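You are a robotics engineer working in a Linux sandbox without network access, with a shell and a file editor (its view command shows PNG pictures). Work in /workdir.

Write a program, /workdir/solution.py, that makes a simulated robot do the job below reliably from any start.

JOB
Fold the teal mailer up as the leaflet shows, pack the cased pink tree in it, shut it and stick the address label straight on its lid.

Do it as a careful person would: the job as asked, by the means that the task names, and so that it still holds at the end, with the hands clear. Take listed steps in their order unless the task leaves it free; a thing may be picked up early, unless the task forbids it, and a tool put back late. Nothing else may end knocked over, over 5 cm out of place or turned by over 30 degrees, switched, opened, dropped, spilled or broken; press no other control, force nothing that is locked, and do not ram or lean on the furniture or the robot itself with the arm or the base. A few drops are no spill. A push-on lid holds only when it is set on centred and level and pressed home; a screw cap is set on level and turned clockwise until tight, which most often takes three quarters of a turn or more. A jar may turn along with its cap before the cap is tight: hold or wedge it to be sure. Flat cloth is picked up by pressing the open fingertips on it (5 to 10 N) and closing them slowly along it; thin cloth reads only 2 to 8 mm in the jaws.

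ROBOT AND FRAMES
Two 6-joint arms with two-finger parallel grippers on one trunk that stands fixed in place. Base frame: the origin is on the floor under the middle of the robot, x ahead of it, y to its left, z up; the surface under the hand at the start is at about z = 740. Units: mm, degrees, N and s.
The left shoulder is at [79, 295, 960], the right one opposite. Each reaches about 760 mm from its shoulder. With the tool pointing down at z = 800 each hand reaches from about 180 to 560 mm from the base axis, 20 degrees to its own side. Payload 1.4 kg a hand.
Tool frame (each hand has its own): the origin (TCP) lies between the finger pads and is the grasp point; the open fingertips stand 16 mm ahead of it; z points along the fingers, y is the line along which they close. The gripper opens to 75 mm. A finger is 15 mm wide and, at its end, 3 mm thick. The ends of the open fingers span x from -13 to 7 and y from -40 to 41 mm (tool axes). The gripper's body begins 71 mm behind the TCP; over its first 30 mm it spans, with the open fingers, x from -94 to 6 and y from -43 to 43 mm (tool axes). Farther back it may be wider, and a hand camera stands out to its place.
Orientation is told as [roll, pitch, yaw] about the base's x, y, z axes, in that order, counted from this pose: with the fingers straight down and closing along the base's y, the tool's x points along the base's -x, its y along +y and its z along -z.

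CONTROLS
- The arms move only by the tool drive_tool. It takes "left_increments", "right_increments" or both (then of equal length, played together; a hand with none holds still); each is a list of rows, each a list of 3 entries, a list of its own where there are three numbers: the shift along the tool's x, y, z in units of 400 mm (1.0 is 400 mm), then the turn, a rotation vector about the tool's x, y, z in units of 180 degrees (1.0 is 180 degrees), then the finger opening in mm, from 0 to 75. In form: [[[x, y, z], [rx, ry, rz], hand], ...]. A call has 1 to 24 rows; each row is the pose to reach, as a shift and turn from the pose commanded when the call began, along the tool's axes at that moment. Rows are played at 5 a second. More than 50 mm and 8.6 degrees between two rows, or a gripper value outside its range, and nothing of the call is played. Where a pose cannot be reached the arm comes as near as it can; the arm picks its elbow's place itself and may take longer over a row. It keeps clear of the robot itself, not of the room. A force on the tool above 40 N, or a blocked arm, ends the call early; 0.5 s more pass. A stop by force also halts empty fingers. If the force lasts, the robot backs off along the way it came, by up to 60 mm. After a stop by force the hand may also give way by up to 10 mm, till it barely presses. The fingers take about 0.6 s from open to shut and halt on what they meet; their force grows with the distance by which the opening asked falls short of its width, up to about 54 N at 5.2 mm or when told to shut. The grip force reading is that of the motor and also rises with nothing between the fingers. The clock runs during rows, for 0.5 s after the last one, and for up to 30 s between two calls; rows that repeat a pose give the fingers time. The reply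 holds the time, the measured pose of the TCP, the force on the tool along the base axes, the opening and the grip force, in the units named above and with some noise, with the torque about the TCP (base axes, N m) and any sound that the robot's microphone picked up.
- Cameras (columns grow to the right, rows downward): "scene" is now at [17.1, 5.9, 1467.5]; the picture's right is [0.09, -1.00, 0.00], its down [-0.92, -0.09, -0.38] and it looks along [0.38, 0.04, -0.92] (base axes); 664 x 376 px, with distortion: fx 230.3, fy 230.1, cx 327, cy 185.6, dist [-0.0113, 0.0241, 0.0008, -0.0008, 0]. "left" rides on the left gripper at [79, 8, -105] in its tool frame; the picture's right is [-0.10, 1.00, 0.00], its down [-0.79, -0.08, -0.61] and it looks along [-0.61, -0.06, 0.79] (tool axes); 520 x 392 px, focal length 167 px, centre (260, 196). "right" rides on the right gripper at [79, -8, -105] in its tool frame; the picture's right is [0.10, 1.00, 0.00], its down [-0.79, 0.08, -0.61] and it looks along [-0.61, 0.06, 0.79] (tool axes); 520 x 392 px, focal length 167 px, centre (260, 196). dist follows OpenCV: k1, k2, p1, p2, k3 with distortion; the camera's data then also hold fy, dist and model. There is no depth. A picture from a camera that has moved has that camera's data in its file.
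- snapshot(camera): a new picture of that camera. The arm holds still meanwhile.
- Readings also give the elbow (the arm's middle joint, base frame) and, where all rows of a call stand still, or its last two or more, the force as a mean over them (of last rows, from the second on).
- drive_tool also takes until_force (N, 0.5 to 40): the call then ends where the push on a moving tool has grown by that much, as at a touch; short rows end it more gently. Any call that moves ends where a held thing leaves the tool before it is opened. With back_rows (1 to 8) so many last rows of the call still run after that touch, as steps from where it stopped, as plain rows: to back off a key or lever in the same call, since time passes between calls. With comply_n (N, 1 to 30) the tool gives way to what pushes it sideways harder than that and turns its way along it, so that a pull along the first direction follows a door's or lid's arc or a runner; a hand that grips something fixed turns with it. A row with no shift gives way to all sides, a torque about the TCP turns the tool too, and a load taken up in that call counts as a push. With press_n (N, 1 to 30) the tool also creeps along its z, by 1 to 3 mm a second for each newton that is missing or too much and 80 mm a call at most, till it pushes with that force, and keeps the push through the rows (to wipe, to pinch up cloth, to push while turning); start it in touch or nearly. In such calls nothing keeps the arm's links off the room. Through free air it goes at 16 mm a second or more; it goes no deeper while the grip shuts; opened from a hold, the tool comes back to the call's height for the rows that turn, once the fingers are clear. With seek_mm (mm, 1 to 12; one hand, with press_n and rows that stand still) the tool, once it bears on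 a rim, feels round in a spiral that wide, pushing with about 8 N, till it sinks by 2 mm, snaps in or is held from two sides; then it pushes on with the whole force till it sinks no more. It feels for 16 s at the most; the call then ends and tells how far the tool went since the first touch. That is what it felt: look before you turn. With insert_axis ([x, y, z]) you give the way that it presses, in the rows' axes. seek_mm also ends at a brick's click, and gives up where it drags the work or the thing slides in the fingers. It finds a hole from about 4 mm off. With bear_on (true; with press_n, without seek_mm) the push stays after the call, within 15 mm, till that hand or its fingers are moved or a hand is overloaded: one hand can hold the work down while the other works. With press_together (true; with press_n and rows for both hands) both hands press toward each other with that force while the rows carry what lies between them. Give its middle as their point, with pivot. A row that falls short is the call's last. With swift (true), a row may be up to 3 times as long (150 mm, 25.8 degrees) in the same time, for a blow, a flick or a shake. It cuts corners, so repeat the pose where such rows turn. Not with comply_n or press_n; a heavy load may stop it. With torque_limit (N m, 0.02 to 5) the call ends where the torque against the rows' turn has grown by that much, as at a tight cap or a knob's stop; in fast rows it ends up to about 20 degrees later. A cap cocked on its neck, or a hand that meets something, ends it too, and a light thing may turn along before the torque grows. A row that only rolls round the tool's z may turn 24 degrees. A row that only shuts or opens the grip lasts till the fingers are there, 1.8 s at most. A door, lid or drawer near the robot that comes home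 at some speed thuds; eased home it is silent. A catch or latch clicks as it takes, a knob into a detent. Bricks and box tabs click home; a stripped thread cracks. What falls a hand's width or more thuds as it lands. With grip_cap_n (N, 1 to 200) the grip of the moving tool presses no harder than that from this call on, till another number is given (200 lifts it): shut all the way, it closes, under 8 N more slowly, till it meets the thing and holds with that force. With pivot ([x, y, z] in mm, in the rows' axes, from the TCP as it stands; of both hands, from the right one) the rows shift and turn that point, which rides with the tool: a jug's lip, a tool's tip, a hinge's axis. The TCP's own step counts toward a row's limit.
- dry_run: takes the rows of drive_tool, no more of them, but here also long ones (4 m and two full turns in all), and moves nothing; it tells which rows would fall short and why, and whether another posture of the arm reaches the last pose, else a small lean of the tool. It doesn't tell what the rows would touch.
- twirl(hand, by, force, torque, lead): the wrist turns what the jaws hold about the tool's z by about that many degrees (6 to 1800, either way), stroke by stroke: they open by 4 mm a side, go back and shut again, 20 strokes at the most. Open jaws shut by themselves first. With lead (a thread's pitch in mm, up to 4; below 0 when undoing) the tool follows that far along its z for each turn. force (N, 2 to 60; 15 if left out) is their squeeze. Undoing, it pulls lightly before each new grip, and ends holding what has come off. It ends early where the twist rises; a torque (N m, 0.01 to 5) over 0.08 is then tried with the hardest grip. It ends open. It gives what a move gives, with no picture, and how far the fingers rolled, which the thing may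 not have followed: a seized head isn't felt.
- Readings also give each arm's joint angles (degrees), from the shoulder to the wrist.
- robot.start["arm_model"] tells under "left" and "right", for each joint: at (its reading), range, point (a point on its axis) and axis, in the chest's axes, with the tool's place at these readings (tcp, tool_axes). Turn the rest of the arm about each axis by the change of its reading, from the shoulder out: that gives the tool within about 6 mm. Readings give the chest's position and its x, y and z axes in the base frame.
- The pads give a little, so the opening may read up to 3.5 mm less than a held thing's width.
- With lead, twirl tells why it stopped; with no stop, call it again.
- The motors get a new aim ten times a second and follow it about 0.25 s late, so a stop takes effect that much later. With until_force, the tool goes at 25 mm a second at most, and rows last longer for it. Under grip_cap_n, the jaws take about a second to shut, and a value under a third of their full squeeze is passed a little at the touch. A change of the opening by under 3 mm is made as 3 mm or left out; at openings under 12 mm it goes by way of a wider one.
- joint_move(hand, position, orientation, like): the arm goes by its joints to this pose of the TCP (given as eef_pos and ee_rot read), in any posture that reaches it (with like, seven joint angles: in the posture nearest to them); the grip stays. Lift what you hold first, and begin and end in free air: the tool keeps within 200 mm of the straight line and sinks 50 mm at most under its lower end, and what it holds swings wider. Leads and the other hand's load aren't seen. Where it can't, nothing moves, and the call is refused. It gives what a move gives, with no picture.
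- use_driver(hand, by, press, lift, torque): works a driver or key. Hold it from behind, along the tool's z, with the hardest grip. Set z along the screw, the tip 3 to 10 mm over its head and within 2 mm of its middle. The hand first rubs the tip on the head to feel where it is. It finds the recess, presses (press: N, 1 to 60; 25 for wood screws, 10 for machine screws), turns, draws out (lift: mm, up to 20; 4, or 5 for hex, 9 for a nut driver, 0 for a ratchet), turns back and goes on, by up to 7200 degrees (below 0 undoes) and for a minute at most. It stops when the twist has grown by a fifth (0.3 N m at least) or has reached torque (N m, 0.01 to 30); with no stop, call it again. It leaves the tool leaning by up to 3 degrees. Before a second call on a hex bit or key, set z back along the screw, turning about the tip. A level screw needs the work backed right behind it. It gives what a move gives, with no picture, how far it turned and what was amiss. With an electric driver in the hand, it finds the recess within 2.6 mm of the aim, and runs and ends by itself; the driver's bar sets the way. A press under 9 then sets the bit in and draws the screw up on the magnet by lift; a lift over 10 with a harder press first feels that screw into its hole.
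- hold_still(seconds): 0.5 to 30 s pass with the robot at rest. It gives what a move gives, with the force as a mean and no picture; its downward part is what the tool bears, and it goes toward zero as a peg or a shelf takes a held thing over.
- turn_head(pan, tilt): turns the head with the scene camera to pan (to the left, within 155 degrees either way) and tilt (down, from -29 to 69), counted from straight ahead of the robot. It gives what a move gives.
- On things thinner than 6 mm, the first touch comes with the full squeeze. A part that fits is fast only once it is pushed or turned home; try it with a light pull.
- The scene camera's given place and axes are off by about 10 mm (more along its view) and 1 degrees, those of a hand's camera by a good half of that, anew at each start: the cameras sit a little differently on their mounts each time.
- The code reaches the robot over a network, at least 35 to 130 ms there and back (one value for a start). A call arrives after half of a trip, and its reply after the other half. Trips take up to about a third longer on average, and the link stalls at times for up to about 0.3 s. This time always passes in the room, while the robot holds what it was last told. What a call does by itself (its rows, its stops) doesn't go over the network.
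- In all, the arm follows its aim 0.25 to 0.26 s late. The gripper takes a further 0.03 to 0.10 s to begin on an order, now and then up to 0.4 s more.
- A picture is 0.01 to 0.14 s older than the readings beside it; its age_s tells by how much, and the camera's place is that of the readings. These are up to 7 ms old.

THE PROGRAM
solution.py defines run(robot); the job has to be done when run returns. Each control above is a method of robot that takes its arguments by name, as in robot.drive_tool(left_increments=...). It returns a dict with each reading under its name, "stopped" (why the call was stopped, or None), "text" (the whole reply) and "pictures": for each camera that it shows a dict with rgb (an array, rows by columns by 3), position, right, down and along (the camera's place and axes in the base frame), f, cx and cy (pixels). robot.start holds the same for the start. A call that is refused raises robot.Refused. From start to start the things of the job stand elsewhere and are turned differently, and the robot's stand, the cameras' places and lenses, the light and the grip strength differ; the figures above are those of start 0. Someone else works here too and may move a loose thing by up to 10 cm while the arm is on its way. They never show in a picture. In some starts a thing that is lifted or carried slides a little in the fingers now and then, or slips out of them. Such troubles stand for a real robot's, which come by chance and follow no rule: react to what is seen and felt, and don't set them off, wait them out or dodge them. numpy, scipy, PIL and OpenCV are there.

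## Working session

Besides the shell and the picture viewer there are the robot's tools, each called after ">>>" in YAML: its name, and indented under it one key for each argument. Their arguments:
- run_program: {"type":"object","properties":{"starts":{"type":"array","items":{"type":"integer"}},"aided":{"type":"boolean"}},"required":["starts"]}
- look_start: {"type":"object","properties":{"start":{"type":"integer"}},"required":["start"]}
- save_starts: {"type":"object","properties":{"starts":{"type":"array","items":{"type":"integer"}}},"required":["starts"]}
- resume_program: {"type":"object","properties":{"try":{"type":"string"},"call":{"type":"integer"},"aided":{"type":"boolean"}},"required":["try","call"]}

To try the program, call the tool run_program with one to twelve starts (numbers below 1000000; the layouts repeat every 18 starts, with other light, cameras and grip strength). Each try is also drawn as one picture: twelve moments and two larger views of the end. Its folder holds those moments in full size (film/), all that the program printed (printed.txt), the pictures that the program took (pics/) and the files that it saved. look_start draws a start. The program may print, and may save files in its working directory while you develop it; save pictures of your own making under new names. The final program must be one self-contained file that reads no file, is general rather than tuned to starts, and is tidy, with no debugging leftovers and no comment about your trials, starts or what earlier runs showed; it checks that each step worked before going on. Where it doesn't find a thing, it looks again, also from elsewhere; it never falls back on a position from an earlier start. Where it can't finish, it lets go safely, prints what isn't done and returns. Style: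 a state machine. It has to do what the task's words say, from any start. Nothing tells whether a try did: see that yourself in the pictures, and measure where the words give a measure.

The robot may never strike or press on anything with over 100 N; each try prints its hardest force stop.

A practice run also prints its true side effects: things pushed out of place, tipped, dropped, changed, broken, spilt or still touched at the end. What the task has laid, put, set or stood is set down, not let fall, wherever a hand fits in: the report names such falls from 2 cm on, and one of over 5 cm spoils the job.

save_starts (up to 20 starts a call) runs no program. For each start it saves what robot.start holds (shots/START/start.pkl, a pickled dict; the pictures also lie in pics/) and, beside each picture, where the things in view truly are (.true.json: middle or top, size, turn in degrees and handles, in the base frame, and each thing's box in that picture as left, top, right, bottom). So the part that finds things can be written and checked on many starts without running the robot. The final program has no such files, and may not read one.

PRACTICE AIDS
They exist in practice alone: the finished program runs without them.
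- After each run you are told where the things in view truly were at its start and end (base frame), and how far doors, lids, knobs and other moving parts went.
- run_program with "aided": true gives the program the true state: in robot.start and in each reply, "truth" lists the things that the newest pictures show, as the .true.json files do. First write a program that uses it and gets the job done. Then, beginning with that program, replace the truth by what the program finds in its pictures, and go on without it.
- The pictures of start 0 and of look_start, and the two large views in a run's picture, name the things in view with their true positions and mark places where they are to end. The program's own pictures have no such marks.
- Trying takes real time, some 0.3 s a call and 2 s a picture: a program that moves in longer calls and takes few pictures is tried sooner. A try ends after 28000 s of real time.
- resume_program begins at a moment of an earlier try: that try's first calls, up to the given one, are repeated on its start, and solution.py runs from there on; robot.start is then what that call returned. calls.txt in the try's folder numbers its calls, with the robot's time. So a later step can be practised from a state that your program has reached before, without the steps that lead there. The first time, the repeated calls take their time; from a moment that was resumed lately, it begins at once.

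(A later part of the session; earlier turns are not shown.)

```bash
cd /workdir; cat src/e_body.py src/f_plan.py
```

```text
from contextlib import suppress
from copy import deepcopy
from functools import partial
from operator import attrgetter
from scipy.sparse import csgraph, csr_array
from scipy.spatial.distance import cdist
from dd_room import *

# ---------------------------------------------------------------------------
# Moving the arms to true poses, and looking
# ---------------------------------------------------------------------------

RAISED = np.array([-20, -5, 90, 75, 90, 0.0])   # joint angles of an arm that is high over the table


class Trouble(Exception):
    """A step has not gone as it should."""


class Slip(Trouble):
    """What a hand held has left it."""


class Stroke:
    """Poses for a tool to pass, with its opening and the force that its point `at` exerts at each."""

    def __init__(self, poses, gap=None, force=(0, 0, 0), at=None):
        self.poses, self.at = np.reshape(poses, (-1, 4, 4)), at
        self.gaps = None if gap is None else np.broadcast_to(gap, len(self.poses))
        self.forces = np.broadcast_to(force, (len(self.poses), 3))

    def end(self):
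        return Stroke(self.poses[-1], None if self.gaps is None else self.gaps[-1], self.forces[-1], self.at)


class Arm:
    def __init__(self, hand, start):
        self.hand, self.gap, self.held, self.contact = hand, 75.0, np.zeros((0, 4)), TIP
        self.read(start)
        self.adopt()
        self.given_mount = inv(self.measured) @ View(start['pictures'][hand]).given
        self.mount = self.given_mount

    def read(self, reply):
        R = Rotation.from_euler('xyz', reply[f'{self.hand}_ee_rot'], degrees=True)
        self.measured = shift(reply[f'{self.hand}_eef_pos']) @ spin(R.as_rotvec(degrees=True)) @ DOWN
        self.q = inverse(self.hand, self.measured)
        self.opening = reply[f'{self.hand}_finger_gap']

    def adopt(self):
        """Take the measured pose as the commanded one."""
        self.command, self.goal, self.force, self.lead = self.measured, self.q, np.zeros(3), np.zeros(6)

    @property
    def load(self):
        """Torques of the motors beyond the arm's weight."""
        return STIFFNESS * np.radians(inverse(self.hand, self.command) - self.q)

    def lead_rows(self, goals):
        """How far each joint's command has to be ahead of it, against friction."""
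        leads = []
        for step in np.diff(np.vstack([self.goal, goals]), axis=0):
            moving = abs(step) > 0.02
            self.lead = np.where(moving, np.clip(self.lead + 2 * step, -FRICTION, FRICTION), self.lead)
            leads.append(self.lead)
        return np.array(leads)


def loaded(hand, q, contact, force):
    """The joint commands with which a point of the tool exerts a force while the arm stands at q."""
    torques = (levers(hand, q, apply(forward(hand, q), contact)) @ force[..., None])[..., 0]
    return q + torques * (FLEX + np.degrees(1 / STIFFNESS))


def ball_distance(points, centres, radii):
    flat = points.reshape(-1, 3)
    parts = np.array_split(flat, 1 + len(flat) * len(radii) // 10 ** 6)
    return np.concatenate([(cdist(part, centres) - radii).min(1) for part in parts]).reshape(points.shape[:-1])


def row_count(A, B, pace, turn):
    return int(np.ceil(max(norm(B[:3, 3] - A[:3, 3]) / pace, norm(rotvec(inv(A) @ B)) / turn, 1e-6)))


class Body:
    """The robot together with what is believed about it and the mailer."""

    def __init__(self, robot):
        self.robot, self.belief, self.room = robot, Belief(), None
        self.arms = {hand: Arm(hand, robot.start) for hand in SIDE}
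        self.random, self.clicks, self.shunned = np.random.default_rng(0), 0, []

    def call(self, control, **arguments):
        try:
            reply = getattr(self.robot, control)(**arguments)
        except self.robot.Refused as refusal:
            raise Trouble(f'{control} was refused: {refusal}')
        if 'time_s' in reply:
            for arm in self.arms.values():
                arm.read(reply)
        self.clicks += sum(line.count('click') for line in reply['text'].splitlines() if line.startswith('heard'))
        return reply

    def tool(self, hand):
        arm = self.arms[hand]
        return self.belief.tool(hand, arm.q, arm.load)

    def aim(self, hand):
        return self.belief.tool(hand, self.arms[hand].goal)

    def balls_at(self, hand, q, gap, load=0):
        """Balls that cover an arm and what it holds."""
        (centres, radii), held = self.belief.balls(hand, q, gap, load), self.arms[hand].held
        return np.concatenate([centres, carry(self.belief.tool(hand, q, load), held[:, :3])], -2), np.r_[radii, held[:, 3]]

    def balls(self, hand):
        arm = self.arms[hand]
        return self.balls_at(hand, arm.q, max(arm.opening, 0), arm.load)

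    def wait(self, seconds):
        for part in np.diff(np.linspace(0, seconds, int(np.ceil(seconds / 30)) + 1)):
            self.call('hold_still', seconds=float(part))

    def play(self, tracks, rest=0, **options):
        """Play rows of (joint goals, openings, forces) for one hand or both; returns the replies' text."""
        commands, gaps = {}, {}
        for hand, (goals, openings, forces) in tracks.items():
            arm = self.arms[hand]
            q = loaded(hand, goals, arm.contact, forces) + arm.lead_rows(goals)
            commands[hand] = np.concatenate([[arm.command], forward(hand, np.clip(q, Q_MIN + 1, Q_MAX - 1))])
            gaps[hand] = np.clip(openings, 0, 75)
            arm.goal, arm.gap, arm.force = goals[-1], gaps[hand][-1], forces[-1]
        rows = []
        for i in range(len(goals)):
            count = max(row_count(C[i], C[i + 1], 48, 8.4) for C in commands.values())
            rows += [{hand: (blend(C[i], C[i + 1], (k + 1) / count), gaps[hand][i]) for hand, C in commands.items()}
                     for k in range(count)]
        rows += rest * rows[-1:]
        text = ''
        for first in range(0, len(rows), 24):
            chunk = rows[first:first + 24]
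            for hand in tracks:
                steps = inv(self.arms[hand].command) @ np.array([row[hand][0] for row in chunk])
                options[f'{hand}_increments'] = [
                    [(step[:3, 3] / 400).tolist(), (rotvec(step) / 180).tolist(), float(row[hand][1])]
                    for step, row in zip(steps, chunk)]
            reply = self.call('drive_tool', **options)
            text += reply['text']
            if reply['stopped'] or 'out of reach' in reply['text']:
                for hand in tracks:
                    self.arms[hand].adopt()
                reason = reply['stopped'] or 'out of reach'
                raise (Slip if 'left the tool' in reason else Trouble)(f'a move ended early: {reason}')
            for hand in tracks:
                self.arms[hand].command = chunk[-1][hand][0]
        return text

    def move(self, strokes, sliding=False, **options):
        """Move the tools along straight lines through the poses of their strokes. Where card is meant to be
        sliding in the fingers, a stop for that is passed over."""
        for _ in range(4 * sliding):
            with suppress(Slip):
                return self.trace(strokes, **options)
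            strokes = {hand: stroke.end() for hand, stroke in strokes.items()}
        return self.trace(strokes, **options)

    def trace(self, strokes, pace=20, turn=5, rest=0, **options):
        keys = {}
        for hand, stroke in strokes.items():
            arm = self.arms[hand]
            arm.contact = arm.contact if stroke.at is None else stroke.at
            gaps = np.full(len(stroke.poses), arm.gap) if stroke.gaps is None else stroke.gaps
            keys[hand] = (np.concatenate([[self.aim(hand)], stroke.poses]), np.r_[arm.gap, gaps],
                          np.vstack([arm.force, stroke.forces]))
        parts = {hand: [] for hand in keys}
        for i in range(len(stroke.poses)):
            count = max(max(row_count(poses[i], poses[i + 1], pace, turn), int(norm(forces[i + 1] - forces[i]) / 5))
                        for poses, _, forces in keys.values())
            t = np.arange(1, count + 1) / count
            for hand, (poses, gaps, forces) in keys.items():
                goals = self.belief.joints(hand, blend(poses[i], poses[i + 1], t))
                if joint_margin(goals).min() < -6:
                    raise Trouble(f'the {hand} hand cannot follow its path')
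                parts[hand].append((goals, gaps[i] + t * (gaps[i + 1] - gaps[i]),
                                    forces[i] + t[:, None] * (forces[i + 1] - forces[i])))
        return self.play({hand: [np.concatenate(p) for p in zip(*parts[hand])] for hand in parts}, rest, **options)

    def go(self, hand, poses, gap=None, force=(0, 0, 0), at=None, **options):
        return self.move({hand: Stroke(poses, gap, force, at)}, **options)

    def can_take(self, hand, pose, force):
        """Tells if the command for a pose and a force stays within the joints' range and off the plate."""
        command = loaded(hand, self.belief.joints(hand, pose), TIP, force)
        return joint_margin(command) > 1.5 and (beyond(PLATE, arm_balls(hand, command, 0)[0]) - RADII).min() > 3

    def grip(self, hand, gap, rest=3, **options):
        arm = self.arms[hand]
        return self.play({hand: (arm.goal[None], np.array([gap]), arm.force[None])}, rest, **options)

    def settle(self, hand, pose=None, within=0.8):
        """In free air, trim the command until the fingertips are where they should be."""
        arm = self.arms[hand]
        if pose is not None:
            self.go(hand, pose, rest=1)
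        for _ in range(4):
            if norm(apply(arm.measured, TIP) - apply(forward(hand, arm.goal), TIP)) < within:
                return
            miss = arm.goal - arm.q
            arm.lead = np.clip(arm.lead + miss + 0.5 * FRICTION * np.sign(miss) * (abs(miss) > 0.08), -1.2, 1.2)
            self.grip(hand, arm.gap, rest=1)

    def distances(self, centres, others):
        """Distances of points from the things on the table, the table, the plate and the other arm's balls."""
        table = centres[..., 2] - TABLE
        things = self.room.obstacles(centres) if self.room else table
        return things, table, beyond(PLATE, centres), ball_distance(centres, *others) - 10

    def clearance(self, hand, q, gap):
        """Distances of an arm at the readings q from the mailer, and those other distances."""
        centres, radii = self.balls_at(hand, q, gap)
        card = card_distance(self.belief.box @ folded(self.belief.folds), centres).min(0)
        return (np.stack([card, *self.distances(centres, self.balls(OTHER[hand]))], -2) - radii).min(-1)

    def free_way(self, hand, start, end, gap):
        """Joint angles that lead through free air from one posture to another, by a road map whose roads are
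        checked as they are needed. Near its ends the way may be about as tight as they are."""
        ends = np.array([start, end])
        tight, tools = np.minimum(self.clearance(hand, ends, gap), 25), self.belief.tool(hand, ends)
        marks = np.array([TIP, WRIST_CENTRE])

        def lack(q):
            if not len(q):
                return np.zeros(0)
            away = norm(carry(self.belief.tool(hand, q), marks)[:, None] - carry(tools, marks)).mean(-1)
            needed = np.minimum((tight + away[..., None] / 8).min(1) - 3, 22)
            return np.maximum((needed - self.clearance(hand, q, gap)).max(1), -joint_margin(q))

        def road(a, b):
            return np.linspace(a, b, int(abs(b - a).max() / 1.5) + 2)[1:]

        if lack(road(start, end)).max() <= 0:
            return road(start, end)
        height, lean = grid((15, 40, 90, 150), (0, 0.5, 1)).T[..., None]
        above = shift(0, 0, (1 - lean) * height) @ tools @ shift(0, 0, -lean * height)
        share = np.array([0.15, 0.3, 0.6, 1])[:, None, None]
        nodes = np.vstack([ends, *self.belief.joints(hand, above), *(ends + share * (RAISED - ends)),
                           *(ends + share * (RAISED - ends) * (0, 1, 1, 1, 0, 0))])
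        for allowed in (0, 0, 0, 3, 6, 12):
            nodes = nodes[(lack(nodes) <= allowed) | (np.arange(len(nodes)) < 2)]
            nodes = nodes[np.r_[:min(len(nodes), 40), max(len(nodes) - 40, 40):len(nodes)]]
            lengths, checked = cdist(*2 * [nodes * (1, 1, 1, 0.6, 0.6, 0.4)]) ** 1.2 + 8, set()
            first, second = np.triu_indices(len(nodes), 1)
            for t in (0.5, 0.25, 0.75):
                free = lack(nodes[first] + t * (nodes[second] - nodes[first])) <= allowed
                lengths[first[~free], second[~free]] = lengths[second[~free], first[~free]] = 0
                first, second = first[free], second[free]
            for _ in range(100):
                before, chain = csgraph.dijkstra(lengths, indices=1, return_predecessors=True)[1], [0]
                while chain[-1] not in (1, -9999):
                    chain.append(before[chain[-1]])
                if chain[-1] != 1:
                    break
                for a, b in zip(chain, chain[1:]):
                    if (a, b) not in checked and lack(road(nodes[a], nodes[b])).max() > allowed:
                        lengths[a, b] = lengths[b, a] = 0
                        break
                    checked.add((a, b))
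                else:
                    return np.vstack([road(nodes[a], nodes[b]) for a, b in zip(chain, chain[1:])])
            seeds = ends[self.random.integers(2, size=80)]
            seeds += self.random.random((80, 1)) ** 2 * (nodes[self.random.integers(len(nodes), size=80)] - seeds)
            steps = self.random.normal((0, -0.4, -0.4, 0, 0, 0), 1, seeds.shape) * self.random.uniform(2, 15, (80, 1))
            nodes = np.vstack([nodes, seeds + steps])
        raise Trouble(f'no free way for the {hand} hand')

    def travel(self, hand, pose, gap=None):
        """Take a hand through free air to a pose, slowly where it passes near things."""
        arm = self.arms[hand]
        gap = arm.gap if gap is None else gap
        start, end = arm.goal, self.belief.joints(hand, pose)
        if joint_margin(end) < 0:
            raise Trouble(f'the {hand} hand cannot reach its place')
        if gap < arm.gap - 3:
            self.grip(hand, gap, rest=2)
        q = self.free_way(hand, start, end, arm.opening if len(arm.held) else arm.gap)
        tools = forward(hand, np.vstack([start, q]))
        haste = np.clip(self.clearance(hand, q, arm.gap)[:, :2].min(1) / 45, 0.3, 1)
        effort = np.cumsum(np.maximum(norm(np.diff(tools[:, :3, 3], axis=0)) / 36,
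                                      norm(rotvec(inv(tools[:-1]) @ tools[1:])) / 8) / haste)
        marks = np.linspace(0, effort[-1], int(effort[-1]) + 2)[1:]
        q = vec(*[np.interp(marks, np.r_[0, effort], column) for column in np.vstack([start, q]).T])
        self.play({hand: (q, np.full(len(q), arm.gap), np.zeros((len(q), 3)))}, rest=1)
        if gap != arm.gap:
            self.grip(hand, gap, rest=2)

    def snapshot(self, camera):
        return View(self.call('snapshot', camera=camera)['pictures'][camera])

    def camera(self, name, view, x=None):
        """The true pose of the camera that took a picture just now."""
        if name == 'scene':
            return self.belief.scene(view.given, x)
        arm = self.arms[name]
        return self.belief.tool(name, inverse(name, view.given @ inv(arm.given_mount)), arm.load, x) @ arm.mount

    def both_arms(self):
        return tuple(np.concatenate(part) for part in zip(*map(self.balls, SIDE)))

    def sight(self, name, view):
        riding = np.concatenate([np.full(len(self.balls(hand)[1]), hand == name) for hand in SIDE])
        return view, partial(self.camera, name, view), np.repeat((0.3, 0.03) if name == 'scene' else (0.7, 0.15), 3), riding

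    def look(self, *cameras, guesses=(), views=None):
        """Learn from the pictures of these cameras if the mailer fits them. Each guess (crease angles by name)
        is tried too. A poor fit is tried again with more doubt. A panel that is not seen is sought, if a guess
        names it or all cameras are looking."""
        views = views or {name: self.snapshot(name) for name in cameras}
        sights, balls, belief = [self.sight(*item) for item in views.items()], self.both_arms(), self.belief
        belief.doubt()

        def attempt(guess, doubt=0, first=None, handicap=8):
            trial = deepcopy(belief)
            trial.doubt(doubt)
            trial.x = trial.x if first is None else first.copy()
            for crease, angle in guess.items():
                trial.expect_fold(crease, angle, 7)
            for _ in range(3):
                fit = trial.fit(sights, balls)
                moved, trial.x = abs(fit.x - trial.x).max(), fit.x
                if moved < 3:
                    break
            fit.merit -= handicap
            return fit

        by_merit = attrgetter('merit')
        best = max([attempt({}, handicap=0), *map(attempt, guesses)], key=by_merit)
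        for doubt in (6, 15, 40):
            if best.share < 0.72:
                best = max(best, attempt({}, doubt, handicap=20), key=by_merit)
        named = np.array([len(views) > 2 or any(panel.name in guess for guess in guesses) for panel in PANELS])
        sought = belief.locked | (abs(belief.folds) < 2) | ~named
        while best.share > 0.35 and sought.sum() < len(PANELS) and (suspects := best.suspects(~sought)):
            sought[suspects[0]] = True
            angle = best.scan(suspects[0])
            if abs(angle - best.folds[suspects[0]]) > 5:
                best = max(best, attempt({PANELS[suspects[0]].name: angle}, 2, best.x, 14), key=by_merit)
        if best.good:
            belief.x, belief.P = best.x, best.P
        return best
from copy import copy
from e_body import *

# ---------------------------------------------------------------------------
# Choosing how a hand is turned. Paths are written for the mailer's left side, in its
# frame; for the right side they are mirrored.
# ---------------------------------------------------------------------------

MIRROR = {'left': np.eye(4), 'right': np.diag([1.0, -1.0, 1.0, 1.0])}
SAME_SIDE = {'left': np.arange(len(PANELS)),
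             'right': np.array([INDEX[' '.join(OTHER.get(word, word) for word in p.name.split())] for p in PANELS])}
FINGER_DEPTH = np.tile(16 - FINGER_BALLS[:, 2], 2)
ROOM_NEEDED = np.r_[np.interp(FINGER_DEPTH, (3, 11, 22, 68), (-3, -1.5, 0, 4)), np.full(len(BODY_BALLS), 6),
                    np.full(sum(map(len, ARM_BALLS)), 12)]
LID_PANELS = [panel for panel, rides in zip(PANELS, RIDES_ON) if rides[INDEX['lid']]]
TIP_CORNERS = np.array([(x, y, 16.0) for x in (-8, 6) for y in (-1.7, 1.7)])
TURNS = np.array([posed((0, 0, 0), yaw, pitch, roll, at=np.zeros(3))
                  for yaw in range(-180, 180, 15) for pitch in range(-60, 61, 10) for roll in range(-60, 61, 10)
                  if np.hypot(pitch, roll) < 66])


def mirrored(side, poses):
    return MIRROR[side] @ poses @ MIRROR[side]


def pressing(newtons):
    return np.array([0.0, 0.0, -newtons])


def creased(folds, **angles):
    folds = folds.copy()
    for name, angle in angles.items():
        folds[INDEX[name.replace('_', ' ')]] = angle
    return folds


def frame_of(name, folds):
    return folded(folds)[INDEX[name]]


def poking(point, direction, turns=TURNS):
    """Poses of a shut hand, turned every way, whose foremost corner touches a point."""
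    corners = carry(turns, TIP_CORNERS)
    depth = corners @ direction
    weight = np.exp(depth - depth.max(-1, keepdims=True))
    middle = (corners * weight[..., None]).sum(-2) / weight.sum(-1, keepdims=True)
    return shift(point - middle - (depth.max(-1) - middle @ direction)[..., None] * direction) @ turns


def crowding(spare):
    return np.exp(-np.maximum(spare, -30) / 3)


class Path:
    """Stages of a move, each with the poses that the tool could take (its ways), its opening and the crease
    angles. After the first, the fingers may touch the panels named; at its last stage the hand also keeps clear of the card
    in the passing states.
    A snug path may come that much nearer to the card. A free path may change from one way to another.
    Where the hand presses down, it also exerts the force `shove`.
    A hand that holds the mailer takes the share `lever` of the other's push."""

    def __init__(self, stages, touching=(), free=False, bias=0.0, contact=TIP, press=0, shove=(0, 0, 0), passing=(),
                 snug=0, lever=1):
        poses, gaps, folds = zip(*stages)
        self.poses = np.array(np.broadcast_arrays(*poses)).reshape(len(stages), -1, 4, 4)
        self.gaps, self.folds = np.array(gaps, float), np.array(folds)
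        self.touching, self.free, self.contact = touching, free, contact
        self.press, self.presses = np.max(press), np.broadcast_to(press, len(stages))
        self.shove, self.passing, self.lever, self.renew = np.array(shove, float), passing, lever, None
        self.crease = np.ptp(self.folds, axis=0).argmax()
        self.slack, self.cost = np.full((2, *self.poses.shape[:2]), -99.0)
        needed = (RADII + ROOM_NEEDED)[:HAND_BALLS]
        for i, (poses, gap, folds) in enumerate(zip(self.poses, self.gaps, self.folds)):
            centres = hand_balls(poses, gap)
            ways = np.flatnonzero((centres[..., 2] - needed).min(1) > -3)
            centres = centres[ways]
            card = np.min([card_distance(folded(state), centres) for state in self.states(i)], 0) + snug
            card[[INDEX[name] for name in touching if i], :, :FINGERS] = 99
            spare = np.minimum(card.min(0), centres[..., 2])
            self.slack[i, ways], self.cost[i, ways] = (spare - needed).min(1), crowding(spare - needed).sum(1)
        self.cost += bias
        if not free:
            self.slack[:] = self.slack.min(0)

    def part(self, stages):
        part = copy(self)
        for name in ('poses', 'gaps', 'folds', 'presses', 'slack', 'cost'):
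            setattr(part, name, getattr(self, name)[stages].copy())
        return part

    def states(self, i):
        return [self.folds[i], *(self.passing if i == len(self.folds) - 1 else ())]

    def surroundings(self, body, hand, side, boxes, i, ways):
        """Joint angles, their margins, the arm's balls and their spare room, for ways of a stage."""
        q, gap = body.belief.joints(hand, boxes @ mirrored(side, self.poses[i, ways])), self.gaps[i]
        margin = joint_margin(q) - 4
        reached = margin > -3
        centres = body.belief.balls(hand, q[reached], gap)[0]
        spare = np.minimum(body.room.obstacles(centres) - np.maximum(ROOM_NEEDED, 5),
                           beyond(PLATE, centres) - ROOM_NEEDED) - RADII
        if self.presses[i]:
            force = pressing(self.presses[i]) + (boxes @ MIRROR[side])[..., :3, :3] @ self.shove
            command = loaded(hand, q[reached], TIP, np.broadcast_to(force, (len(q), 3))[reached])
            margin[reached] = np.minimum(margin[reached], joint_margin(command) - 3)
            spare = np.minimum(spare, beyond(PLATE, arm_balls(hand, command, gap)[0]) - RADII - 6)
        return q, margin, reached, centres, spare

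    def leeway(self, body, hand, side, boxes):
        """Roughly, how much room (up to 12) the joints and the surroundings leave for each of many poses of the mailer."""
        def room(i, which, ways):
            _, margin, reached, centres, spare = self.surroundings(body, hand, side, boxes[which], i, ways)
            wrist = carry(inv(boxes)[which[reached]], centres[:, -3:])
            card = card_distance(folded(self.folds[i][SAME_SIDE[side]]), wrist, LID_PANELS).min(0)
            spare[:, -3:] = np.minimum(spare[:, -3:], card - (RADII + ROOM_NEEDED)[-3:])
            margin[reached] = np.minimum(margin[reached], spare.min(-1, initial=99) / 2)
            return margin

        stages = np.unique(np.rint(np.r_[np.linspace(0, len(self.poses) - 1, 5), 1, self.presses.argmax(),
                                         self.folds.sum(1).argmax()]))
        limit = np.full(len(boxes), 12.0)
        for group in stages.astype(int).reshape((-1, 1) if self.free else (1, -1))[::-1]:
            ways = np.flatnonzero(self.slack[group[0]] >= 0)
            ways, best = ways[::1 + len(ways) // 70], np.zeros(len(boxes))
            for batch in (ways[k::5] for k in range(5)):
                which, way = grid(np.flatnonzero(best < limit), batch).astype(int).T
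                margin = limit[which]
                for i in group:
                    hopeful = margin > best[which]
                    which, way, margin = which[hopeful], way[hopeful], margin[hopeful]
                    if len(which):
                        margin = np.minimum(margin, room(i, which, way))
                np.maximum.at(best, which, margin)
            limit = best
        return limit


class Plan:
    """The best way along a path for a hand and a pose of the mailer; its slack is below 0 where it is too tight."""

    def __init__(self, body, hand, side, path, box, others):
        self.hand, self.side, self.path, self.belief, self.holder = hand, side, path, body.belief, None
        self.slack, self.cost, self.slacks = -99.0, 1e6, np.full(path.slack.shape[1], -99.0)
        slack, cost = np.full(path.slack.shape, -99.0), np.full(path.slack.shape, 1e6)
        q = np.zeros(slack.shape + (6,))
        for i, box in enumerate(np.broadcast_to(box, (len(slack), 4, 4))):
            ways = np.flatnonzero((path.slack[i] > -3) & (path.free or slack[:i].min(0, initial=0) > -3))
            q[i, ways], margin, reached, centres, spare = path.surroundings(body, hand, side, box, i, ways)
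            ways, margin = ways[reached], margin[reached]
            if not len(ways):
                return
            other = ball_distance(centres, *(others[i] if isinstance(others, list) else others))
            spare = np.minimum(spare, other - 10 - RADII - ROOM_NEEDED)
            for state in path.states(i):
                card = card_distance(box @ folded(state[SAME_SIDE[side]]), centres[:, HAND_BALLS:]).min(0)
                spare[:, HAND_BALLS:] = np.minimum(spare[:, HAND_BALLS:], card - (RADII + ROOM_NEEDED)[HAND_BALLS:])
            slack[i, ways] = np.minimum(np.minimum(spare.min(1), margin), path.slack[i, ways])
            cost[i, ways] = (path.cost[i, ways] + crowding(spare).sum(1) + crowding(spare.min(1) / 5)
                             + crowding(margin) + 3 * crowding(margin / 2.7) + 30 * (slack[i, ways] < 0))
        for pose in body.shunned:
            cost += 3 * np.exp(-(norm(rotvec(inv(pose) @ mirrored(side, path.poses[1]))) / 12) ** 2)
        self.ways = self.smoothest(cost) if path.free else np.full(len(cost), cost.sum(0).argmin())
        stages = np.arange(len(cost))
        self.local, self.q = mirrored(side, path.poses[stages, self.ways]), q[stages, self.ways]
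        self.contact = apply(MIRROR[side], np.broadcast_to(path.contact, (cost.shape[1], 3))[self.ways[-1]])
        self.slack, self.cost, self.slacks = slack[stages, self.ways].min(), cost[stages, self.ways].mean(), slack.min(0)
        if norm(rotvec(inv(self.local[:-1]) @ self.local[1:])).max() > 45 and path.free:
            self.slack = -99.0

    def smoothest(self, cost):
        """The cheapest sequence of ways that turns little from stage to stage."""
        kept = np.argsort(cost, 1)[:, :500]
        turns = [self.path.poses[i, ways, :3, :3].reshape(-1, 9) for i, ways in enumerate(kept)]
        total, back = cost[0, kept[0]], []
        for i in range(1, len(cost)):
            angle = np.degrees(np.arccos(np.clip((turns[i] @ turns[i - 1].T - 1) / 2, -1, 1)))
            sums = total + (angle / 12) ** 2 + 1e3 * (angle > 27)
            back.append(sums.argmin(1))
            total = sums.min(1) + cost[i, kept[i]]
        choice = [total.argmin()]
        for link in back[::-1]:
            choice.append(link[choice[-1]])
        return kept[np.arange(len(cost)), choice[::-1]]

    def refresh(self):
        """Keep the way, but follow the creases as they are now believed to stand."""
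        if self.path.renew:
            path = self.path.renew(self.belief.folds[SAME_SIDE[self.side]])
            self.local = mirrored(self.side, path.poses[np.arange(len(self.ways)), self.ways])

    @property
    def poses(self):
        """The poses in the room, for the place where the mailer is now believed to be."""
        return self.belief.box @ self.local

    def balls(self):
        """The arm's balls at each stage."""
        return [self.belief.balls(self.hand, q, gap) for q, gap in zip(self.q, self.path.gaps)]
```

```bash
cd /workdir; cat src/g_paths.py
```

```text
from f_plan import *

# ---------------------------------------------------------------------------
# The paths that fold the mailer
# ---------------------------------------------------------------------------

OVERBEND = 138.0   # card keeps about six tenths of a bend, so a wall bent this far stands nearly upright
PACKED = shift(0, 0, CARD) @ spin(0, 0, 90)   # the case in the mailer


def rest_angle(bend):
    """Where a crease comes to rest after a bend."""
    return max(0.64 * (bend - 10), 0)


def renewable(maker):
    """The path can be made again for other crease angles."""
    def make(folds, *rest, **named):
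        path = maker(folds, *rest, **named)
        path.renew = lambda folds: maker(folds, *rest, **named)
        return path
    return make


def finger_corner(side, gap):
    return HEEL + (0, side * 0.52 * gap, 0)


def choices(*options):
    return grid(*options).T


def pinch_path(folds, point, yaw, inner, width, run_up, crease, touching, pitch, shove):
    """One finger presses `run_up` short of a point of a crease, the other takes the edge `width` beyond it.
    The hand rolls over and the edge rises with it, while the pressing finger slides into the crease.
    `inner` is the side of the tool that the pressing finger is on. A crease that is still flat is the hardest:
    it wants the whole fingertip against the edge, so a small pitch, and the arm shoves the edge in."""
    def stage(roll, height=0, slack=0):
        short = np.interp(roll, (16, 36), (run_up, 0))
        gap = (width * cosd(rest) + short + slack - 3) / 1.04
        place = shift(np.add(point, (0, 0, height + 2.5 * sind(roll))))
        pose = place @ posed(short * inward, yaw, pitch, -inner * roll, finger_corner(inner, gap))
        return pose, gap, creased(folds, **{crease: max(roll, 0) + rest})

    rest, inward = folds[INDEX[crease]], apply(spin(0, 0, yaw), (0, inner, 0))
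    return Path([stage(-2.5, height, 7) for height in (40, 6, 0)]
                + [stage(roll) for roll in (-2.5, 4, 10, 16, 22, 29, 36)] + [stage(47, slack=-4)], touching,
                bias=-pitch * (0.15 if rest < 6 else 0.01), contact=finger_corner(inner, width),
                press=2 * [0] + 9 * [16], shove=inward * (shove if rest < 6 else 2.5))


PITCHES = (-1, -5, -10, -17, -25, -35)


def front_pinch(folds):
    along, pitch = choices((-40, 30, 70), PITCHES[:4 if folds[INDEX['front']] < 6 else None])
    return pinch_path(folds, vec(-59, along, CARD), -90, 1, 57.6, 16, 'front',
                      ('bottom', 'front', 'left front ear', 'right front ear'), pitch, 8)


def back_pinch(folds):
    """The outer finger stands in the notch between an ear and a wing."""
    return pinch_path(folds, (61.9, 105, CARD), -86, -1, 50.8, 14, 'back',
                      ('left outer', 'bottom', 'back', 'left back ear', 'left wing'), np.array(PITCHES), 8)


def side_pinch(folds):
    return pinch_path(folds, (-10, 153, CARD), 0, -1, 55.5, 8, 'left inner', ('left outer', 'left top', 'left inner'),
                      np.array(PITCHES), 2.5)


@renewable
def front_roll(folds):
    """The hand takes the raised front wall and turns with it."""
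    def stage(wall, depth, gap, lead=0, back_off=0):
        state = creased(folds, front=wall)
        hold = posed(vec(-59 - depth, along, CARD / 2), -90, pitch, 90 - lead) @ shift(0, 0, -back_off)
        return frame_of('front', state) @ hold, gap, state

    along, pitch = choices((-50, -25, 25, 50, 70), (5, -5, -15, -25, -35, -45))
    rest = folds[INDEX['front']]
    lead = np.clip(75 - rest, 0, 36)
    return Path([stage(rest, 44, 30, lead, 30), stage(rest, 44, 30, lead)]
                + [stage(a, 38, 3) for a in np.linspace(rest + lead, OVERBEND, 8)]
                + [stage(a, 38, 3) for a in np.linspace(OVERBEND, 86, 5)[1:]] + [stage(86, 38, 30, 0, 45)],
                ('front', 'left front ear', 'right front ear'), press=2)


@renewable
def back_roll(folds, last=OVERBEND):
    """The hand takes a wing and carries the lid round the back wall's crease, so that the lid stays straight."""
    pitch, bend = choices(np.arange(-15, -80, -5), (0, 12, 25))

    def stage(angle, back_off, gap):
        state = creased(folds, back=angle)
        wing = nudge(vec(0, 0, 0, bend * np.clip((90 - angle) / 60, 0, 1), 0, 0), (0, 76.5, CARD / 2))
        hold = posed((186, 100, CARD / 2), -90, pitch, -90)
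        return frame_of('lid', state) @ shift(-back_off * hold[:, :3, 2]) @ wing @ hold, gap, state

    rest = folds[INDEX['back']]
    crease = apply(inv(stage(90, 0, 3)[0]), (59, 85, 59))
    return Path([stage(rest, 50, 36), stage(rest, 0, 36)]
                + [stage(a, 0, 3) for a in np.linspace(rest, last, 12)]
                + [stage(a, 0, 3) for a in np.linspace(last, 0.62 * last, 6)[1:]] + [stage(0.62 * last, 50, 36)],
                ('left wing', 'lid', 'tuck'), bias=bend / 10 + (OVERBEND - last) / 4, contact=crease)


def poke_path(folds, name, point, last, inset=0):
    """A fingertip pushes a panel round its crease, and may move in toward it by `inset`."""
    def stage(angle, away):
        state = creased(folds, **{name: angle})
        M = frame_of(name, state)
        return poking(apply(M, (point[0], point[1] - inset * min(angle / 60, 1), -away)), M[:3, 2]), 0, state

    rest = folds[INDEX[name]]
    angles = np.linspace(rest, last, int((last - rest) / 19) + 2)
    return Path([stage(rest, 14)] + [stage(a, 0) for a in angles], free=True)


def ear_poke(folds, wall, last=138):
    """The push is low on the ear, where it hardly leans the wall."""
    return poke_path(folds, f'left {wall} ear', (75 if wall == 'back' else -75, 124), last)


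def back_poke(folds, along, last=140):
    """The higher the push and the nearer to the middle, the less it turns the mailer."""
    return poke_path(folds, 'back', (114, along), last)


SIDE_PANELS = ('left outer', 'left top', 'left inner', 'left front ear', 'left back ear')


def top_roll(folds):
    """The side's narrow top bends only if it is clamped. One finger slides under the inner wall as far as the
    top's crease; the hand bends that crease over, and then raises the side."""
    along, pitch = choices((-45, -35, -25, -15), (-10, -16, -22, -28))

    def slide(y, z, gap):
        return posed(vec(along, y, z), 0, pitch, -58, finger_corner(1, gap)), gap, folds

    def clamp(outer, top, gap=3, back_off=0):
        state = creased(folds, left_outer=outer, left_top=top, left_inner=0)
        hold = posed(vec(along, 146.6 + back_off, CARD / 2), 0, pitch, -90, HEEL)
        return frame_of('left top', state) @ hold, gap, state

    return Path([slide(228, 16, 34), slide(212, 5, 34), slide(185, 4, 30), slide(162, 3.5, 16), slide(147, 3.5, 9)]
                + [clamp(*angles) for angles in ((3, 29), (3, 50), (2, 72), (1, 95), (0, 115), (3, 93), (15, 76),
                                                 (30, 68), (45, 62), (58, 56), (32, 60))]
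                + [clamp(32, 60, 24, 70)], SIDE_PANELS, snug=9, press=6 * [0] + 4 * [7] + 7 * [0])


@renewable
def side_close(folds):
    """The open hand straddles the side, leaning out, and its outer finger brings the outer wall upright.
    The inner finger then takes the inner wall round and down; leaning in, the hand seats the tabs."""
    along, pitch = choices((-5, -20, 10), (0, -10, -20, -30, -40))

    def stage(outer, lean=42, gap=75, depth=11, bend=None, clear=0):
        state = creased(folds, left_outer=outer, **({'left_top': 80, 'left_inner': bend} if bend else {}))
        slope = max(outer, 48)
        point = vec(along, 89.5 + 58 * cosd(outer) - depth * cosd(slope) + clear,
                    max(1.3 + 58 * sind(outer) - depth * sind(slope), 3))
        return posed(point, 0, pitch, -lean, finger_corner(1, gap)), gap, state

    rest = folds[INDEX['left outer']]
    start = stage(rest, clear=9)
    return Path([(start[0] @ shift(0, 0, -75), *start[1:]), start] + [stage(a) for a in np.linspace(rest, 90, 5)]
                + [stage(90, *rest) for rest in ((42, 48), (20, 46, 12, 10), (0, 46, 14, 30), (0, 39, 27, 52),
                                                 (0, 29, 36, 70), (-8, 20, 38, 86, 4), (-8, 14, 38, 100, 4),
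                                                 (8, 10, 34, 100), (0, 9, 26, 100), (-14, 9, 26, 100, 3),
                                                 (0, 24, -15, 100))],
                SIDE_PANELS, snug=4, contact=finger_corner(1, 48), press=15 * [0] + [16, 16, 0])


def side_press(folds):
    """The shut fingers stand across the top of a closed side."""
    yaw, pitch, roll = choices((90, -90), (-10, -4, 4, 10), np.arange(-40, 41, 10))
    return Path([(posed((0, 83, WALL + z), yaw, pitch, roll), 0, folds) for z in (25, 1)], SIDE_PANELS,
                bias=abs(pitch) / 5 + abs(roll) / 20, press=(0, 24))


@renewable
def wing_hold(folds, passing):
    """The hand takes the lid across the crease of a flat wing, clear of the tuck flap's way."""
    along, flip, slant = choices((180, 192, 204), (1, -1), (30, 40, 50, 60, 70))
    take = frame_of('lid', folds) @ posed(vec(along, 64, CARD / 2), -90 * flip, -slant * flip, -90 * flip)
    return Path([(take @ shift(0, 0, -75), 34, folds), (take, 34, folds), (take, 3, folds)], ('lid', 'left wing'),
                bias=-along / 30, press=4, passing=passing, contact=PAD)


@renewable
def tuck_hold(folds, passing):
    """The hand takes the tuck flap, which keeps the lid from leaning."""
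    along, flip, pitch = choices((-35, -15, 10), (1, -1), np.arange(-48, 49, 12))
    clear, take = (frame_of('tuck', folds) @ posed(vec(x, along, CARD / 2), -90 * flip, pitch, -90 * flip)
                   for x in (305, 245))
    return Path([(clear, 30, folds), (take, 30, folds), (take, 3, folds)], ['tuck'],
                bias=along / 15 + abs(pitch) / 40, press=5, passing=passing, contact=PAD, lever=0.5)


def tuck_poke(folds, last=110):
    """The tuck flap is bent no more than needed: its spring against the front wall keeps the lid shut."""
    return poke_path(folds, 'tuck', (274, -20), last)


def wing_poke(folds, last=155):
    """A wing has to stand square by itself, or it catches on the side as the lid comes down."""
    return poke_path(folds, 'left wing', (180, 117), last, 5)


@renewable
def lid_close(folds):
    """One finger goes down behind the lid while the other draws the tuck flap in. Held so, the lid is turned
    until the flap is behind the front wall; the finger on the lid then presses it home."""
    along, flip, pitch = choices((-35, -10, 15), (1, -1), (-40, -28, -15, -3, 12))

    def stage(depth, gap, clear, lean, lid, tuck):
        state = creased(folds, lid=lid, tuck=tuck)
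        pose = posed(vec(231.5 - depth, along, -clear), -90 * flip, pitch, -flip * (90 + lean), HEEL)
        return frame_of('lid', state) @ pose @ shift(0, -0.52 * gap * flip, 0), gap, state

    def drawn(tuck, lid, clear=0, lean=20, reach=30):
        """The front fingertip is on the flap, `reach` from its crease."""
        across = CARD / 2 * (1 - cosd(tuck)) + reach * sind(tuck) + clear
        depth = across * sind(lean) / cosd(lean) - reach * cosd(tuck) - CARD / 2 * sind(tuck)
        return stage(depth, across / cosd(lean) / 1.04, clear, lean, lid, tuck)

    lid, tuck = folds[INDEX['lid']], folds[INDEX['tuck']]
    touch = drawn(tuck, lid, 4)
    return Path([(touch[0] @ shift(0, 0, -back), *touch[1:]) for back in (60, 10)]
                + [drawn(tuck + share * (110 - tuck), lid, clear) for share, clear in ((0.35, 4), (0.7, 3), (1, 0))]
                + [drawn(110, angle) for angle in np.linspace(lid, 69, 6)[1:]]
                + [stage(*rest) for rest in ((23, 44, 0, 42, 72, 100), (23, 62, 0, 70, 76, 99), (23, 64, 0, 84, 90, 90),
                                             (23, 64, 45, 84, 90, 90))],
                ('lid', 'tuck'), bias=abs(pitch) / 40 + abs(along) / 30, contact=PAD, snug=2, press=10)


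def hold_path(folds, points, touching, press, lean=52, count=1, passing=(), gap=0):
    """The fingertips come down on one of the points and stay there for `count` stages."""
    turns = posed((0, 0, 0), *choices(range(0, 360, 15), range(-50, 51, 10)), at=np.zeros(3)) if gap else TURNS[::3]
    turns = turns[turns[:, 2, 2] < -cosd(lean)]
    poses = np.concatenate([poking(np.array(point), np.array([0, 0, -1.0]), turns) for point in points])
    if gap:
        tips = carry(poses, TIP + grid([0], (-gap / 2 - 6, gap / 2 + 6), [0])) * (1, 1, 0)
        poses = poses[card_distance(folded(folds), tips, [PANELS[INDEX[name]] for name in touching]).min(0).max(1) < 1]
    if len(poses):
        return Path([(shift(0, 0, 12) @ poses, gap, folds)] + count * [(poses, gap, folds)], touching, press=press,
                    passing=passing)


@renewable
def handle_path(folds, count=2, press=0, passing=()):
    """The hand takes the raised front wall from above, and keeps it upright until `count` stages are over."""
    along, flip, pitch = choices((-50, -38, -26, 26, 38, 55), (1, -1), (-50, -42, -34, -24, -10, 5, 20, 35))
    upright = creased(folds, front=90)
    take, keep = (frame_of('front', state) @ posed(vec(-93, along, CARD / 2), -90 * flip, pitch, 90 * flip)
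                  for state in (folds, upright))
    above = shift(52 * frame_of('front', folds)[:3, :3] @ (-1, 0, 0)) @ take
    return Path([(above, 26, folds), (take, 26, folds)] + (count - 1) * [(keep, 3, upright)],
                ['front'] + [ear for ear in ('left front ear', 'right front ear') if folds[INDEX[ear]] < 20],
                bias=abs(pitch + 10) / 40, press=press, passing=passing, contact=PAD)


def moving(folds, passing):
    return RIDES_ON @ np.ptp(np.vstack([folds, passing]), axis=0) > 0


def front_hold(folds, passing):
    if folds[INDEX['front']] > 60 and not moving(folds, passing)[INDEX['front']]:
        return handle_path(folds, press=9, passing=passing)


def fingertip_hold(folds, passing, gap=0, press=15):
    """Fingertips press on a panel that lies flat. Only spread ones keep the mailer from turning."""
    points, moves = [(0, -45, CARD), (0, 45, CARD)], moving(folds, passing)
    for side, s in SIDE.items():
        if folds[INDEX[f'{side} outer']] < 8 and not moves[INDEX[f'{side} inner']]:
            points += [(x, y * s, CARD) for x, y in ((-20, 115), (20, 115), (0, 112), (0, 132), (-15, 137))]
    touching = [p.name for p, m, angle in zip(PANELS, moves, folds)
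                if not m and angle < 8 and p.name.endswith(('bottom', 'outer'))]
    return hold_path(folds, points, touching, press, passing=passing, gap=gap)


def case_path(folds, origin, target):
    """The hand comes down on the tree's case, and sets it down elsewhere. Its pitch stays as it is;
    a roll that it needs for reach goes, since the case settles between the pads."""
    flip, pitch, roll, turn = choices((0, 180), np.arange(-40, 41, 10), (0, -12, 12, -22, 22, -30, 30), (0, 180))
    middle = vec(0, 0, 25 + abs(roll) / 5)
    take = origin @ posed(middle, flip, pitch, roll, at=PAD)
    put = target @ posed(middle, flip + turn, pitch, at=PAD)
    return Path([(take @ shift(0, 0, -70), 75, folds), (take, 75, folds), (put, 63, folds),
                 (shift(0, 0, 75) @ put, 63, folds)], bias=abs(pitch) / 20 + abs(roll) / 3)
```

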